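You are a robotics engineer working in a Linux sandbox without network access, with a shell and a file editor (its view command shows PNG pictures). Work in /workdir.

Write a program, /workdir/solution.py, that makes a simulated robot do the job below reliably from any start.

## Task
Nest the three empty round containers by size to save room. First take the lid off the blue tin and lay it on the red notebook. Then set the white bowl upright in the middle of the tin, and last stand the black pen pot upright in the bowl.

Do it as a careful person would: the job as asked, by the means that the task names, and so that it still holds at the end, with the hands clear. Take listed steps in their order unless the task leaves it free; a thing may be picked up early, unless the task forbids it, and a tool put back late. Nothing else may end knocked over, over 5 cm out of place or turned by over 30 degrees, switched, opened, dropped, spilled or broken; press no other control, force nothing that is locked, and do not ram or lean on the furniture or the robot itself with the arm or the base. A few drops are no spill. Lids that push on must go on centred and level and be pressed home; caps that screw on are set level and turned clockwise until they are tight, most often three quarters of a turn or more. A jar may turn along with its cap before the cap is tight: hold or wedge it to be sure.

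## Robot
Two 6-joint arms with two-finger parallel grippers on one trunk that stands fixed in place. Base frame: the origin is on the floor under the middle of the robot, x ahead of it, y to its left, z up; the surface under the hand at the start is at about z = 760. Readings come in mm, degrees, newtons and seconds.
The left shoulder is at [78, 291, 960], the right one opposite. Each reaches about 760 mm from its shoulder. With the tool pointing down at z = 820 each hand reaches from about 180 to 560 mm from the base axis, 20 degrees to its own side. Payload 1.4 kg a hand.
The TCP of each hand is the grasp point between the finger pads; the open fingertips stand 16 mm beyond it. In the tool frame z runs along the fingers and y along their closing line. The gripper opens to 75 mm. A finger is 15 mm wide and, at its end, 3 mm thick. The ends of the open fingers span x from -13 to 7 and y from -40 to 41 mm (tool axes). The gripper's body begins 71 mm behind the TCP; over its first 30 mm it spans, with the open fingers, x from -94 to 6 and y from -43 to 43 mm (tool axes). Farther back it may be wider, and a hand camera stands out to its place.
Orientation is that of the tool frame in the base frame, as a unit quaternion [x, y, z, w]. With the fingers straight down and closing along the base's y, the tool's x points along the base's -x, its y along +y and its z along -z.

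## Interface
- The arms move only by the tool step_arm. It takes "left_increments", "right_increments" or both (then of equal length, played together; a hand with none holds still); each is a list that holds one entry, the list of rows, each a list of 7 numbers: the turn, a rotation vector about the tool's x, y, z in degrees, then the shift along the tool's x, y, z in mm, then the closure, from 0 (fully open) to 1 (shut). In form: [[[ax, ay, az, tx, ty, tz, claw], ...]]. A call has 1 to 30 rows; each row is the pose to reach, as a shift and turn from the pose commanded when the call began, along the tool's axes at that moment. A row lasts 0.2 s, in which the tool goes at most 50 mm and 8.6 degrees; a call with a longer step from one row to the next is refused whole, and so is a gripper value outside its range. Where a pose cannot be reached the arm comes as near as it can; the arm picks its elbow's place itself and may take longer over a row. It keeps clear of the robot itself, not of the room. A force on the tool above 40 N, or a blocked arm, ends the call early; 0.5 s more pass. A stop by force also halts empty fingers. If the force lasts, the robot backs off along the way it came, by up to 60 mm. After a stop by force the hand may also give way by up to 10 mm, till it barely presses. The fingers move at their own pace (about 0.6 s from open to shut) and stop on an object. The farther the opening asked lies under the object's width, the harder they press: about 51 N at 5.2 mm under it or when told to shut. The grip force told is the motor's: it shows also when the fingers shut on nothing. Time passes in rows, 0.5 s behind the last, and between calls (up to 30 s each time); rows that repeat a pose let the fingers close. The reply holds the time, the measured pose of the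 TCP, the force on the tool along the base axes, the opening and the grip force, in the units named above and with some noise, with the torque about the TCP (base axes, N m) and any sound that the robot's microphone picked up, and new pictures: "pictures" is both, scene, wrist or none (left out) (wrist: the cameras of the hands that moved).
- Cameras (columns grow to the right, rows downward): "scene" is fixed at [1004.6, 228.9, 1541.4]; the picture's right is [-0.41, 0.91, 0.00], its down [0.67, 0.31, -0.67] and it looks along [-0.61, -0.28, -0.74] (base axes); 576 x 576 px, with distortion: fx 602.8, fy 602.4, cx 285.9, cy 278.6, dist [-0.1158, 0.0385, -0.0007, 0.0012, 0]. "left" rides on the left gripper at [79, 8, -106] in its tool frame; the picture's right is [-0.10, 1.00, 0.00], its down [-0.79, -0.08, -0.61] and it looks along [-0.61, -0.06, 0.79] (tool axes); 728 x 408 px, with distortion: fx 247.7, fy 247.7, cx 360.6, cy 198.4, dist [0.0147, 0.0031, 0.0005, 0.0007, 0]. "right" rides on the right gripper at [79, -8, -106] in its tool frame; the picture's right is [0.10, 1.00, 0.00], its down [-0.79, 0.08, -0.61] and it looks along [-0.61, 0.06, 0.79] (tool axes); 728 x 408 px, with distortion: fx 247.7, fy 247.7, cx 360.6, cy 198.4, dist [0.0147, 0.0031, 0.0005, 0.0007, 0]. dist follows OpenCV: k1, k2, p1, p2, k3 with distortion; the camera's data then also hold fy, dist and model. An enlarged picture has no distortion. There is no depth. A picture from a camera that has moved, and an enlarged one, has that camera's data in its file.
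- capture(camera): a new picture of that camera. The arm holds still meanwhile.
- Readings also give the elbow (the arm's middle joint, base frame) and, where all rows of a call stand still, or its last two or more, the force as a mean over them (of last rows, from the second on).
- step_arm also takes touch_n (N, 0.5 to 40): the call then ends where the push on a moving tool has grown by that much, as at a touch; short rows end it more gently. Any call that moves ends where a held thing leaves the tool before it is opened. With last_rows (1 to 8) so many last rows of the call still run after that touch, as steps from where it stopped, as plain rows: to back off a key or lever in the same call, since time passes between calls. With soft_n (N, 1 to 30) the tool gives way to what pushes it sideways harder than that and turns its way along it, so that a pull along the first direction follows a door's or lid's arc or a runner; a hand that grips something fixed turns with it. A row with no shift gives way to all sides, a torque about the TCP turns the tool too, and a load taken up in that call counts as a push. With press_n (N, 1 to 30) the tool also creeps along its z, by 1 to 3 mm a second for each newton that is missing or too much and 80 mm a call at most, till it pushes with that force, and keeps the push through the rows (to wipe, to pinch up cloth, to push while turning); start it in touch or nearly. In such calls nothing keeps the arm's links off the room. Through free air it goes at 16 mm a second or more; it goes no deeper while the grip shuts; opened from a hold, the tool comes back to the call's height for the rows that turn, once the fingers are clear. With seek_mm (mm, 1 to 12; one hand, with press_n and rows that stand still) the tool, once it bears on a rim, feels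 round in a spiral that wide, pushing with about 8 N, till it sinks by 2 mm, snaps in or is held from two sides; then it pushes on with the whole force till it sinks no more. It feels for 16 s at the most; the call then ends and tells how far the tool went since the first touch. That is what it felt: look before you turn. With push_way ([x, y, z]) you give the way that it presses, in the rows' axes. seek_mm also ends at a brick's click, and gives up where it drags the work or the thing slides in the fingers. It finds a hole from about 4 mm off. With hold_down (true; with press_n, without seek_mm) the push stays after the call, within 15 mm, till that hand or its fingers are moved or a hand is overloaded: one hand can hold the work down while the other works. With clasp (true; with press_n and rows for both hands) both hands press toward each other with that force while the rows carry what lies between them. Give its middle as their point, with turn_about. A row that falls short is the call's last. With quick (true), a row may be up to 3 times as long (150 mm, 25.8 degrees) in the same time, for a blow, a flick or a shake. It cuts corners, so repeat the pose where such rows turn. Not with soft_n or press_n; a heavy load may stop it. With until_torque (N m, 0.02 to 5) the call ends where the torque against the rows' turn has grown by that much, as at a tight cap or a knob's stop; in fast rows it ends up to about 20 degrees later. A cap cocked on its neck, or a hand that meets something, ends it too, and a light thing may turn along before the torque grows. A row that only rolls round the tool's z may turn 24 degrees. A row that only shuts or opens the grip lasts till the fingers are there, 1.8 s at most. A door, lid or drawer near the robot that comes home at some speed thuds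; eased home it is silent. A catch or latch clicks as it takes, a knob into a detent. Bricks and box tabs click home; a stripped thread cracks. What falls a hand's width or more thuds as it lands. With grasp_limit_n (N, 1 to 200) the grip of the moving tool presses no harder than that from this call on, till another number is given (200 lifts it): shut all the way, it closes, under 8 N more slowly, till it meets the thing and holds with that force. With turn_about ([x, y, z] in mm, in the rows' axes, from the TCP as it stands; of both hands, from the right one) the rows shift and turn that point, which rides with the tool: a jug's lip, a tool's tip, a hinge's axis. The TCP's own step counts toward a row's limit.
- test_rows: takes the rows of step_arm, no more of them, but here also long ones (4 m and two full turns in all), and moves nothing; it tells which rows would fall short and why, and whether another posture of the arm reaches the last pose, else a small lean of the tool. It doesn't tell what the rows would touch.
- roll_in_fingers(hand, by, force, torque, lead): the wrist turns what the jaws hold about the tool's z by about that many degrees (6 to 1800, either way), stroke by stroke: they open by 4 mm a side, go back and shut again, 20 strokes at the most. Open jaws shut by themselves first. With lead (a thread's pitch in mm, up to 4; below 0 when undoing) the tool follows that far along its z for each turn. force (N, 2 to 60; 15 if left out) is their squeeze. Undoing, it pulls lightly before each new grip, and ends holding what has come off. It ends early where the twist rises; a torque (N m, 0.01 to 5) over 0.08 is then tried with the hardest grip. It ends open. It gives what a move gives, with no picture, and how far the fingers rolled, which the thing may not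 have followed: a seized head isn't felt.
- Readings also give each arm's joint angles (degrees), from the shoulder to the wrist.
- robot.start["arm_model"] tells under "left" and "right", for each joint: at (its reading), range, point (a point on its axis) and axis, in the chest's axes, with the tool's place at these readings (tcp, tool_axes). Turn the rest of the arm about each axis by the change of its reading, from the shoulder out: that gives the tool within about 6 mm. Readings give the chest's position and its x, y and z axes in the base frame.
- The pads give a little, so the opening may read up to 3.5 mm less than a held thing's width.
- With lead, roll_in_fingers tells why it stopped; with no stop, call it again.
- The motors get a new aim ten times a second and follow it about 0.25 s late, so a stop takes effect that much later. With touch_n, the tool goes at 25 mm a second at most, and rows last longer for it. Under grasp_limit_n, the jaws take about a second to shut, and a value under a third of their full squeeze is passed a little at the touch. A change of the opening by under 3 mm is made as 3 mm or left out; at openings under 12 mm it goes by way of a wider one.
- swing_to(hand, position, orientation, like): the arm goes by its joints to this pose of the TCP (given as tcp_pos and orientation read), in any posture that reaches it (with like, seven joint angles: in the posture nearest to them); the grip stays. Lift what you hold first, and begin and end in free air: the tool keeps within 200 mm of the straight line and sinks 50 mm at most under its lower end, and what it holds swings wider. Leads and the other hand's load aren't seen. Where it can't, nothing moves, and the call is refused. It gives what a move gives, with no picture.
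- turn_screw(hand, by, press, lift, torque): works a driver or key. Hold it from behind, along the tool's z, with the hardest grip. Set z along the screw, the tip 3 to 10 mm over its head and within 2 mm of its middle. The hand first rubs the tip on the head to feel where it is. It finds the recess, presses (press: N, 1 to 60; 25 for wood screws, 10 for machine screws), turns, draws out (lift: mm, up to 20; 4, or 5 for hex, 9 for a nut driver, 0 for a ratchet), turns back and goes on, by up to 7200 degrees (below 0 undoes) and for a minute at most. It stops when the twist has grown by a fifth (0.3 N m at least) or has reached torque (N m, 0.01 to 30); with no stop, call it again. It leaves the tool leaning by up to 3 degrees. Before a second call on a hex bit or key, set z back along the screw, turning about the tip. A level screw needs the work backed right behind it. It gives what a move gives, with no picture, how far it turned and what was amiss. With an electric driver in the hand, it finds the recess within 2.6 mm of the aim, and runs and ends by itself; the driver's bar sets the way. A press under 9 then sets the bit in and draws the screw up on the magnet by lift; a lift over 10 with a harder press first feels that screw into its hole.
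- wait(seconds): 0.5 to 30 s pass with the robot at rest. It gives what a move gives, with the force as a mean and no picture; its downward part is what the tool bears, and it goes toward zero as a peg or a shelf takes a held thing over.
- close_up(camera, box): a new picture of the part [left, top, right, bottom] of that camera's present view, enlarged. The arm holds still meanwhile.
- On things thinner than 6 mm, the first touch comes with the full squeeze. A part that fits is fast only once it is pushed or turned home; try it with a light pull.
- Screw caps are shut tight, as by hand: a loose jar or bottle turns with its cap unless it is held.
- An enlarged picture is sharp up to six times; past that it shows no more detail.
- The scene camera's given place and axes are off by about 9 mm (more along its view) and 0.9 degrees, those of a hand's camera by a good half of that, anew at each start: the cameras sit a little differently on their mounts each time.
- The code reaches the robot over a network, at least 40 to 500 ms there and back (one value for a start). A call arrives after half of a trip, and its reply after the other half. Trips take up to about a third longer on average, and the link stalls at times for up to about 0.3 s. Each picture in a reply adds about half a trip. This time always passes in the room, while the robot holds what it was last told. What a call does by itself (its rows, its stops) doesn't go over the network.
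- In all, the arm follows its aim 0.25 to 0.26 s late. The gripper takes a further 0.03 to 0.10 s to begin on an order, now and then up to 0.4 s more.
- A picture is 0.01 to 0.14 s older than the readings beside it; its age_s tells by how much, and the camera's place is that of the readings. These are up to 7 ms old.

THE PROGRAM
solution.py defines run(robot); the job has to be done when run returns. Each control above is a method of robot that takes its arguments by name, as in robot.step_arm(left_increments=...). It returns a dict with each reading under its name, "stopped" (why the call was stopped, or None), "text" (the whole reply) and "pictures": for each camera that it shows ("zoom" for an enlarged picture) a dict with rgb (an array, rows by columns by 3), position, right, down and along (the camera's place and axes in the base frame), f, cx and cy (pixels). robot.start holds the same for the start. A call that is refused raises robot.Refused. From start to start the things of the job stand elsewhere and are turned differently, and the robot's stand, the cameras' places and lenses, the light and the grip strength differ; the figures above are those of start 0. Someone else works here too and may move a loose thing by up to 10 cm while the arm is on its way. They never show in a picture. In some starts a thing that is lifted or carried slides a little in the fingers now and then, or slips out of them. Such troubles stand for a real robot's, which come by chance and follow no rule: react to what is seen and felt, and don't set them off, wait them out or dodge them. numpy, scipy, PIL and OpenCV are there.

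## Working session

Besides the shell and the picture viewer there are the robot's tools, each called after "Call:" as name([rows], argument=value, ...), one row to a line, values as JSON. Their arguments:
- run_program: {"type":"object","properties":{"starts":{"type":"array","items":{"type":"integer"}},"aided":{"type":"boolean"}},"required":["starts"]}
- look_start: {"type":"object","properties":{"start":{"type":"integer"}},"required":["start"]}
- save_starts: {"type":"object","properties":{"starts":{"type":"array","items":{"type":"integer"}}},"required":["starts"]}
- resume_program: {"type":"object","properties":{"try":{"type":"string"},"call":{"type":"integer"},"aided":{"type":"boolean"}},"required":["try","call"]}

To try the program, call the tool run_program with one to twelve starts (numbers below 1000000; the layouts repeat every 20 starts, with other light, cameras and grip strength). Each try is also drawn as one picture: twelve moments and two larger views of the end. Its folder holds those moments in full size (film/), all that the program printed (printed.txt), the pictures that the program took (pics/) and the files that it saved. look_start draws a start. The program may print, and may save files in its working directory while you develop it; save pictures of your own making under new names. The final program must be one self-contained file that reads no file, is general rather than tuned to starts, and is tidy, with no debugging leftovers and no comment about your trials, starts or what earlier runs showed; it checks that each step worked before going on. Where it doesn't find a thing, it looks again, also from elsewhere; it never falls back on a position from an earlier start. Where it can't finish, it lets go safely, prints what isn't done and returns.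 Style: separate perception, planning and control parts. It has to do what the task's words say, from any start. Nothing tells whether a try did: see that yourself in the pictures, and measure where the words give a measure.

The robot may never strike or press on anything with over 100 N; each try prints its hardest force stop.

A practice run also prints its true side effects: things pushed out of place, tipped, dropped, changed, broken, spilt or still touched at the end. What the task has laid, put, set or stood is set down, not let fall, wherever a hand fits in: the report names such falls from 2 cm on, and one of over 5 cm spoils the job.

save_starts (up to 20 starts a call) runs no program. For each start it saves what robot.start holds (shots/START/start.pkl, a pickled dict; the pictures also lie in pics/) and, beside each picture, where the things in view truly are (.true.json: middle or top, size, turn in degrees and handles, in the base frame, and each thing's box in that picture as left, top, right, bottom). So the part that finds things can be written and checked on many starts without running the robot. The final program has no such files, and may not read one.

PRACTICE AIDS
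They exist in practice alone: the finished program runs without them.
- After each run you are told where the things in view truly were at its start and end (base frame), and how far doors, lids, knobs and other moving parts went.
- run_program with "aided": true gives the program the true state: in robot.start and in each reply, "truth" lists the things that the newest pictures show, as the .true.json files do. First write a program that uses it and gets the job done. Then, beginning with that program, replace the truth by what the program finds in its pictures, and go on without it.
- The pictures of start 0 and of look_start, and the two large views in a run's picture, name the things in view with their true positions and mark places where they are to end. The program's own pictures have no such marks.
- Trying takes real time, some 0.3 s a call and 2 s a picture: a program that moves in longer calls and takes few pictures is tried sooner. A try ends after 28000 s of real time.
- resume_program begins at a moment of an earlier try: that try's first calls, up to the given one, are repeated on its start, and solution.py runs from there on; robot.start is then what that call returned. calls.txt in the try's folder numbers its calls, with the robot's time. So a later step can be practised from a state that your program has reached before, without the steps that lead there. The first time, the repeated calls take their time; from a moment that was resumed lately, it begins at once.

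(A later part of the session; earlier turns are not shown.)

Call:
run_program(starts=[1], aided=true)

```text
start 1: the program ran to its end; ended at 174 s after 124 calls; force stops 0; side effects: button bowl tipped; picture: runs/006_start1/film.png
truly, at the start (base frame, mm): notions tin middle [513.0, -90.0, 785.0], turned -90.0 degrees; notebook middle [364.0, -330.0, 766.0], turned -32.0 degrees; button bowl middle [423.0, 229.0, 794.0], turned 8.0 degrees; pen pot middle [700.0, 4.0, 809.0], turned -5.0 degrees; button bowl top [423.0, 229.0, 768.0], turned 8.0 degrees; lid middle [513.0, -90.0, 813.0], turned -90.0 degrees
truly, at the end (base frame, mm): notions tin middle [511.0, -90.0, 785.0], turned -89.0 degrees; notebook middle [364.0, -330.0, 766.0], turned -32.0 degrees; button bowl middle [486.0, -88.0, 812.0], turned -28.0 degrees; pen pot middle [700.0, 4.0, 809.0], turned -5.0 degrees; button bowl top [470.0, -87.0, 792.0], turned -28.0 degrees; lid middle [369.0, -332.0, 790.0], turned -120.0 degrees
[124] Setback: the right arm stopped: stopped in row 5 (right hand): the held thing left the tool; the commanded pose is now the measured one
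opped in row 5 (right hand): the held thing left the tool; the commanded pose is now the measured one

During handling of the above exception, another exception occurred:

Traceback (most recent call last):
  File "solution.py", line 1300, in run
    try: _run(_Robot(robot))
         ~~~~^^^^^^^^^^^^^^^
  File "solution.py", line 1233, in run
    Job(robot).run()
    ~~~~~~~~~~~~~~^^
  File "solution.py", line 1128, in run
    self.recover()
    ~~~~~~~~~~~~^^
  File "solution.py", line 1288, in g
    r=f(self,*a,**k)
  File "solution.py", line 1229, in recover
    raise SystemExit
SystemExit

calls 124 clock 173.6 real 240
```

```bash
cd /workdir; cut -c1-230 runs/006_start1/trace.txt | head -120
```

```text
[0 0s]   locate None fingers OK [282.6 184.5 991.4] lean 179.4 d [ 3.7  0.4 -9.1] dt 0.2 seen 1.00 sup 1.00 sc 1.38 0.2s 
[0 0s]   locate None fingers OK [ 280.  -438.9  999.5] lean 179.1 d [-1.  -1.1  1.1] dt 0.2 seen 1.00 sup 1.00 sc 1.59 0.1s 
[1 4s] look_around
[3 4s]   locate scene seated OK [542.7 -88.2 801. ] lean 1.1 d [6.4 3.9 5. ] dt 1.1 seen 1.00 sup 0.96 sc 2.04 0.2s T [513. -90. 813.] foot 796.0 tilt 0
[4 4s]   locate scene bowl OK [452.6 231.  762.7] lean 1.2 d [ 3.2 -1.2  2.7] dt 1.2 seen 1.00 sup 0.99 sc 2.48 0.2s T [423. 229. 794.] foot 760.0 tilt 0
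[5 4s]   locate scene pen pot OK [730.7   6.6 768.7] lean 1.3 d [4.6 2.9 8.7] dt 1.3 seen 1.00 sup 0.73 sc 0.76 0.3s T [700.   4. 809.] foot 760.0 tilt 0
[6 4s]   survey []tin [522.2 -90.1 760. ] 0.0; lid [522.2 -90.1 796. ] 0.0; bowl [431.3 228.8 760. ] 0.0; pen pot [708.3   4.4 760. ] 0.0; notebook [ 380. -332.  773.] 0.0;
[6 4s] pick_up lid
[6 4s]   grasps [('right', 1.0, 22), ('right', 1.4, 30), ('right', 1.9, 15)]
[8 12s]   locate right seated OK [511.8 -93.  796.3] lean 1.1 d [-10.3  -2.6   0.3] dt 1.1 seen 0.62 sup 1.00 sc 1.99 0.2s T [513. -90. 813.] foot 796.0 tilt 0
[8 12s]   learn right err [-0.2  0.2 -0.1 -1.1  0.5  0.3  4.2 -1.6 -0.4]
[9 15s]   settle [516.  -92.9 872.7] miss [-0.8 -0.6 -0.9] [0.  0.4 0. ] slack 41
[10 15s]   locate right seated OK [521.6 -89.  796. ] lean 0.1 d [-0.5  1.1 -0. ] dt 0.1 seen 0.55 sup 1.00 sc 1.96 0.1s T [513. -90. 813.] foot 796.0 tilt 0
[10 15s]   learn right err [-0.2  0.2 -0.1 -1.2  0.5  0.3  3.9 -2.4 -0.4]
[15 22s]   settle [517.  -92.5 873.1] miss [ 0.1 -0.2 -0.6] [ 0.  -0.1 -0. ] slack 40
[18 27s]   settle [518.6 -91.8 833.4] miss [ 0.4 -0.1 -0.5] [ 0.3 -0.  -0.3] slack 48
[19 27s]   locate right seated OK [522.6 -90.1 796.4] lean 0.2 d [ 0.4 -0.   0.4] dt 0.2 seen 0.45 sup 1.00 sc 1.89 0.2s T [513. -90. 813.] foot 796.0 tilt 0
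[19 27s]   learn right err [-0.2  0.2 -0.  -1.4  0.3  0.2  2.8 -2.3 -0.6]
[23 33s]   settle [518.7 -92.1 834.6] miss [ 0.5 -0.3  0.6] [-0.4 -0.   0.2] slack 47
[24 35s]   set_fingers (0.0,) width 19.7
[26 39s]   settle [521.  -91.8 865.2] miss [1.6 0.5 2.6] [-0.  -0.4  0.1] slack 42
[27 39s]   locate right lid OK [524.2 -90.7 826.4] lean 0.5 d [ 0.2 -1.3 -0.3] dt 0.1 seen 0.60 sup 1.00 sc 1.92 0.2s T [514. -89. 843.] foot 825.0 tilt 0
[28 39s]   locate scene lid OK [523.9 -88.3 826.7] lean 0.6 d [-0.3  2.4  0.3] dt 0.1 seen 0.80 sup 0.89 sc 1.58 0.2s T [514. -89. 843.] foot 825.0 tilt 0
[28 39s]   learn right err [-0.1  0.2 -0.  -1.5  0.3  0.2  2.3 -0.9 -0.6]
[28 39s] set_down
[30 45s]   locate right lid OK [ 378.5 -332.6  798.6] lean 0.4 d [ 0.   0.2 -0.1] dt 0.1 seen 0.58 sup 0.97 sc 1.80 0.2s T [ 369. -330.  817.] foot 799.0 tilt 1
[31 45s]   locate scene lid OK [ 380.6 -330.2  799.7] lean 0.6 d [1.9 2.2 1.1] dt 0.7 seen 0.76 sup 0.97 sc 2.20 0.2s T [ 369. -330.  817.] foot 799.0 tilt 1
[31 45s]   learn right err [-0.1  0.2 -0.1 -1.7  0.9  0.3  2.4 -0.7 -0.5]
[33 47s]   settle [ 377.2 -331.6  838.5] miss [ 0.2 -0.2 -0.1] [ 0.  -0.1  0. ] slack 43
[36 51s]   settle [ 377.4 -331.2  838.3] miss [0.4 0.2 1.3] [0.1 0.2 0.1] slack 43
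[37 51s]   locate right lid OK [ 380.6 -331.8  799.2] lean 0.1 d [ 0.3  0.  -0.1] dt 0.1 seen 0.60 sup 0.97 sc 1.81 0.2s T [ 369. -333.  817.] foot 799.0 tilt 0
[38 51s]   locate scene lid OK [ 380.5 -333.   799.5] lean 0.1 d [-0.1 -1.3  0.3] dt 0.1 seen 0.76 sup 0.98 sc 2.20 0.2s T [ 369. -333.  817.] foot 799.0 tilt 0
[38 51s]   learn right err [-0.2  0.1 -0.1 -1.6  0.9  0.4  2.5 -1.8 -0.4]
[40 54s]   settle [ 375.4 -331.3  838.6] miss [-1.3  0.1  0. ] [-0.1  0.1 -0.1] slack 43
[41 56s]   settle [ 377.6 -331.   821.2] miss [0.9 0.4 0.2] [ 0.  -0.3 -0.1] slack 41
[42 56s]   locate right lid OK [ 380.7 -331.5  782.3] lean 0.3 d [-0.4  0.1  0.1] dt 0.1 seen 0.60 sup 0.97 sc 1.75 0.1s T [ 370. -331.  799.] foot 782.0 tilt 0
[43 56s]   locate scene lid OK [ 381.  -331.5  782.3] lean 0.4 d [0.3 0.1 0. ] dt 0.1 seen 0.76 sup 0.97 sc 2.09 0.1s T [ 370. -331.  799.] foot 782.0 tilt 0
[43 56s]   learn right err [-0.1  0.1 -0.2 -1.7  0.8  0.3  2.6 -1.6 -0.4]
[45 58s]   settle [ 376.3 -331.4  820. ] miss [-0.8  0.2 -1.2] [-0.1  0.   0.2] slack 41
[47 60s]   locate right lid OK [ 380.6 -333.1  772.3] lean 0.2 d [ 0.3 -0.2 -0.1] dt 0.1 seen 0.58 sup 0.97 sc 1.69 0.2s T [ 369. -332.  790.] foot 773.0 tilt 0
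[48 60s]   locate scene lid OK [ 380.6 -332.5  772.7] lean 0.3 d [0.  0.6 0.4] dt 0.1 seen 0.76 sup 0.97 sc 2.02 0.2s T [ 369. -332.  790.] foot 773.0 tilt 0
[48 60s]   learn right err [-0.1  0.1 -0.2 -1.8  0.8  0.3  2.1 -1.1 -0.4]
[48 60s] let_go
[49 63s]   set_fingers (42.0,) width 41.7
[51 68s] look_around
[52 68s]   locate scene lid OK [ 380.8 -332.5  772.7] lean 0.3 d [0.1 0.  0. ] dt 0.0 seen 1.00 sup 0.96 sc 1.98 0.2s T [ 369. -332.  790.] foot 773.0 tilt 0
[53 68s]   locate scene tin OK [521.  -90.7 757.8] lean 0.5 d [-1.1 -0.2 -2.2] dt 0.5 seen 1.00 sup 0.80 sc 1.76 0.3s T [512. -90. 785.] foot 760.0 tilt 0
[54 68s]   locate scene bowl OK [431.6 229.1 760. ] lean 0.5 d [-0.1  0.   0. ] dt 0.5 seen 1.00 sup 1.00 sc 2.49 0.2s T [423. 229. 794.] foot 760.0 tilt 0
[55 68s]   locate scene pen pot OK [709.5   4.7 760.8] lean 0.4 d [0.5 0.3 0.8] dt 0.4 seen 1.00 sup 0.73 sc 0.75 0.3s T [700.   4. 809.] foot 760.0 tilt 0
[56 68s]   survey []tin [523.1 -89.2 760. ] 0.0; lid [ 380.8 -332.5  772.7] 0.3; bowl [431.2 228.8 760. ] 0.0; pen pot [708.4   4.4 760. ] 0.0; notebook [ 380. -332.  773.] 0.0;
[56 68s] pick_up bowl
[56 68s]   grasps [('left', 1.0, 22), ('left', 1.0, 22), ('left', 1.2, 14)]
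[58 76s]   locate left bowl OK [416.7 232.  754.6] lean 1.9 d [-12.2   3.   -5.4] dt 1.9 seen 0.70 sup 1.00 sc 2.42 0.2s T [423. 229. 794.] foot 760.0 tilt 0
[58 76s]   learn left err [-0.  -0.1 -0.2 -1.6  0.4  0.3  0.7 -0.9 -0.4]
[59 79s]   settle [363.6 196.5 868.8] miss [-0.6 -0.1 -0.4] [-0.2  0.2  0.1] slack 46
[60 79s]   locate left bowl OK [432.2 228.4 759.9] lean 0.1 d [ 1.1 -0.5 -0.1] dt 0.1 seen 0.70 sup 1.00 sc 2.26 0.1s T [423. 229. 794.] foot 760.0 tilt 0
[60 79s]   learn left err [-0.  -0.2 -0.1 -1.7  0.4  0.2 -0.6 -0.5 -0.5]
[62 82s]   settle [363.9 196.4 869.5] miss [-0.3 -0.2  0.3] [ 0.2 -0.3  0.2] slack 46
[63 85s]   settle [366.2 195.2 829.2] miss [ 0.7 -0.5 -0.2] [ 0.1 -0.1  0.1] slack 41
[64 85s]   locate left bowl OK [432.1 229.3 759.8] lean 0.4 d [ 0.8  0.1 -0.2] dt 0.4 seen 0.90 sup 0.98 sc 2.10 0.1s T [423. 229. 794.] foot 760.0 tilt 0
[64 85s]   learn left err [ 0.  -0.2 -0.1 -1.6  0.   0.1 -0.8  0.3 -0.3]
[68 91s]   settle [365.1 195.8 829.7] miss [-0.3  0.1  0.3] [-0.   0.   0.1] slack 42
[69 92s]   set_fingers (0.0,) width 4.4
[71 97s]   settle [366.1 196.5 859.6] miss [-1.4  0.1 -0.9] [ 0.5  0.1 -0.4] slack 45
[72 97s]   locate left bowl OK [423.6 225.5 781.9] lean 6.3 d [ 0.2  0.3 -4.8] dt 5.7 seen 0.74 sup 0.94 sc 2.09 0.1s T [418. 227. 815.] foot 770.0 tilt 7
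[73 97s]   locate scene bowl OK [422.8 225.7 780.6] lean 6.1 d [-0.7 -0.2 -1.3] dt 0.3 seen 0.89 sup 1.00 sc 2.41 0.2s T [418. 227. 815.] foot 770.0 tilt 7
[73 97s]   learn left err [-0.  -0.1 -0.  -1.7  0.3  0.2 -1.3 -0.6 -0.6]
[73 97s] set_down
[75 102s]   locate left bowl OK [518.6 -89.1 830.8] lean 1.1 d [ 0.1 -0.2  0.5] dt 0.3 seen 0.74 sup 0.69 sc 1.32 0.1s T [512. -87. 861.] foot 825.0 tilt 2
[76 102s]   locate scene bowl OK [522.8 -85.9 829.7] lean 1.0 d [ 3.7  2.7 -1.1] dt 0.6 seen 0.92 sup 0.93 sc 2.15 0.2s T [512. -87. 861.] foot 825.0 tilt 2
[76 102s]   learn left err [ 0.1  0.   0.  -1.9  0.9  0.3  0.1 -0.1 -0.9]
[76 102s]   locate scene tin OK [521.3 -90.3 760. ] lean 1.2 d [-1.  -0.5 -0. ] dt 1.2 seen 0.66 sup 0.85 sc 1.82 0.2s T [512. -90. 785.] foot 760.0 tilt 0
[81 110s]   settle [448.4 -85.7 898.5] miss [-1.2  1.1 -0.6] [0.3 0.2 0.1] slack 33
[83 114s]   settle [449.  -86.7 854.9] miss [-0.7 -0.2 -0.5] [0.2 0.  0.3] slack 41
[84 114s]   locate left bowl OK [521.4 -90.  785.1] lean 0.1 d [ 0.   0.2 -0.3] dt 0.1 seen 0.74 sup 0.83 sc 1.73 0.2s T [509. -92. 817.] foot 782.0 tilt 1
[85 114s]   locate scene bowl OK [520.7 -91.1 785.4] lean 0.1 d [-0.8 -1.1  0.3] dt 0.1 seen 0.90 sup 1.00 sc 2.35 0.2s T [509. -92. 817.] foot 782.0 tilt 1
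[85 114s]   learn left err [ 0.   0.   0.  -1.9  0.9  0.4 -0.6 -0.5 -0.9]
[85 114s]   locate scene tin OK [522.1 -89.9 760.9] lean 0.7 d [0.3 0.2 0.9] dt 0.7 seen 0.60 sup 0.92 sc 1.90 0.2s T [512. -90. 785.] foot 760.0 tilt 0
[86 117s]   settle [449.9 -86.8 855.2] miss [ 0.8 -0.4  0.2] [-0.2 -0.1 -0.1] slack 41
[88 120s]   settle [449.4 -86.8 840. ] miss [ 0.3 -0.2  0.4] [0.3 0.1 0.2] slack 43
[89 120s]   locate left bowl OK [521.2 -90.3 769.6] lean 0.4 d [-0.4 -0.1 -0.4] dt 0.1 seen 0.74 sup 0.83 sc 1.42 0.2s T [510. -91. 801.] foot 766.0 tilt 1
[90 120s]   locate scene bowl OK [520.9 -90.5 769.7] lean 0.3 d [-0.4 -0.1  0.1] dt 0.1 seen 0.91 sup 1.00 sc 2.15 0.2s T [510. -91. 801.] foot 766.0 tilt 1
[90 120s]   learn left err [-0.   0.   0.  -2.   1.   0.4 -1.2 -0.4 -1. ]
[90 120s]   locate scene tin OK [522.3 -89.9 761.3] lean 0.8 d [1.  0.5 1.3] dt 0.8 seen 0.56 sup 0.94 sc 1.96 0.3s T [512. -90. 785.] foot 760.0 tilt 0
[91 122s]   settle [448.8 -86.7 839.3] miss [-0.6 -0.5 -0.3] [ 0.1 -0.  -0.1] slack 43
[93 124s]   locate left bowl OK [527.4 -93.8 768.7] lean 1.7 d [ 0.2 -0.2  0.4] dt 0.3 seen 0.74 sup 0.83 sc 1.37 0.2s T [515. -95. 801.] foot 765.0 tilt 1
[94 124s]   locate scene bowl OK [527.4 -94.5 769.1] lean 1.7 d [ 0.1 -0.6  0.5] dt 0.1 seen 0.82 sup 0.97 sc 2.17 0.2s T [515. -95. 801.] foot 765.0 tilt 1
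[94 124s]   learn left err [-0.  -0.   0.  -1.9  0.9  0.4 -0.7 -0.8 -0.8]
[94 124s] let_go
[95 127s]   set_fingers (22.0,) width 22.2
[98 138s] look_around
[99 138s]   locate scene lid OK [ 380.7 -332.5  772.7] lean 0.3 d [-0. -0. -0.] dt 0.0 seen 1.00 sup 0.96 sc 1.98 0.2s T [ 369. -332.  790.] foot 773.0 tilt 0
[100 138s]   locate scene tin OK [523.9 -89.6 763.2] lean 1.0 d [2.9 0.9 3.2] dt 1.0 seen 0.56 sup 0.89 sc 1.83 0.2s T [513. -90. 785.] foot 760.0 tilt 0
[101 138s]   locate scene bowl OK [528.9 -94.1 768.8] lean 0.7 d [ 2.2 -0.8 -0.3] dt 1.2 seen 0.81 sup 1.00 sc 2.33 0.2s T [517. -95. 801.] foot 767.0 tilt 0
[102 138s]   locate scene pen pot OK [709.6   4.6 760.8] lean 0.4 d [0.6 0.2 0.8] dt 0.4 seen 1.00 sup 0.74 sc 0.77 0.4s T [700.   4. 809.] foot 760.0 tilt 0
[103 138s]   survey []tin [521.6 -90.6 760. ] 0.0; lid [ 380.7 -332.5  772.7] 0.3; bowl [528.9 -94.1 768.8] 0.7; pen pot [708.4   4.4 760. ] 0.0; notebook [ 380. -332.  773.] 0.0;
[103 138s] pick_up bowl
[103 138s]   grasps [('right', 0.5, 14), ('right', 0.5, 14), ('right', 0.6, 22)]
[106 148s]   locate right bowl OK [527.2 -93.4 770. ] lean 0.9 d [-0.4 -0.3  1.1] dt 1.4 seen 0.84 sup 1.00 sc 2.44 0.2s T [517. -95. 801.] foot 767.0 tilt 0
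[106 148s]   learn right err [ 0.1  0.3  0.1 -2.7 -0.4  0.  -3.1  0.8 -1.4]
[107 151s]   settle [452.9 -90.8 876.5] miss [-0.9 -0.4 -0.3] [-0.3 -0.   0.2] slack 36
[108 151s]   locate right bowl OK [526.5 -93.8 767.6] lean 0.7 d [-2.4  0.1 -1.2] dt 0.2 seen 0.73 sup 1.00 sc 2.47 0.2s T [517. -95. 801.] foot 767.0 tilt 0
[108 151s]   learn right err [ 0.1  0.3 -0.  -2.4 -0.6 -0.1 -0.8  1.5 -1.1]
[112 157s]   settle [453.7 -89.9 877.3] miss [-0.2  0.5  0.6] [-0.2 -0.2 -0.1] slack 37
[115 162s]   settle [453.9 -90.3 836.1] miss [-0.8 -0.5 -0.8] [-0.1  0.1  0.1] slack 45
[116 162s]   locate right bowl OK [527.9 -93.1 768.8] lean 1.0 d [-1.3  1.1 -0.1] dt 0.3 seen 0.88 sup 1.00 sc 2.34 0.2s T [517. -95. 801.] foot 767.0 tilt 0
[116 162s]   learn right err [ 0.   0.2 -0.1 -2.1 -0.3 -0.   1.3  1.  -0.9]
[117 164s]   settle [455.1 -89.9 836.8] miss [ 0.5 -0.1 -0.1] [-0.2 -0.1  0. ] slack 45
[118 166s]   set_fingers (0.0,) width 4.2
[120 170s]   settle [455.4 -88.9 869.7] miss [-2.  -0.1 -2.3] [-0.6 -0.1  0.3] slack 40
[121 170s]   locate right bowl OK [521.5 -91.6 795.2] lean 6.1 d [2.7 1.9 1.1] dt 6.2 seen 0.78 sup 1.00 sc 2.51 0.2s T [512. -91. 825.] foot 780.0 tilt 7
[122 170s]   locate scene bowl OK [519.9 -90.1 793.3] lean 6.3 d [-1.5  1.7 -2. ] dt 0.2 seen 0.91 sup 1.00 sc 2.35 0.2s T [512. -91. 825.] foot 780.0 tilt 7
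[122 170s]   learn right err [ 0.1  0.4  0.  -2.1 -0.4 -0.2  0.6  2.2 -1.1]
[122 170s] set_down
[123 173s] STOPPED step_arm stopped in row 5 (right hand): the held thing left the tool; the commanded pose is now the measured one | t_elbow: [179.9, -222.9, 1193.9] right joints allow a turn about the tool's z of: [180.0, -60.0]
[124 174s] PRINT Setback: the right arm stopped: stopped in row 5 (right hand): the held thing left the tool; the commanded pose is now the measured one
[124 174s] recover
[124 174s] Traceback (most recent call last):
  File "solution.py", line 1125, in run
    self.set_down()
```

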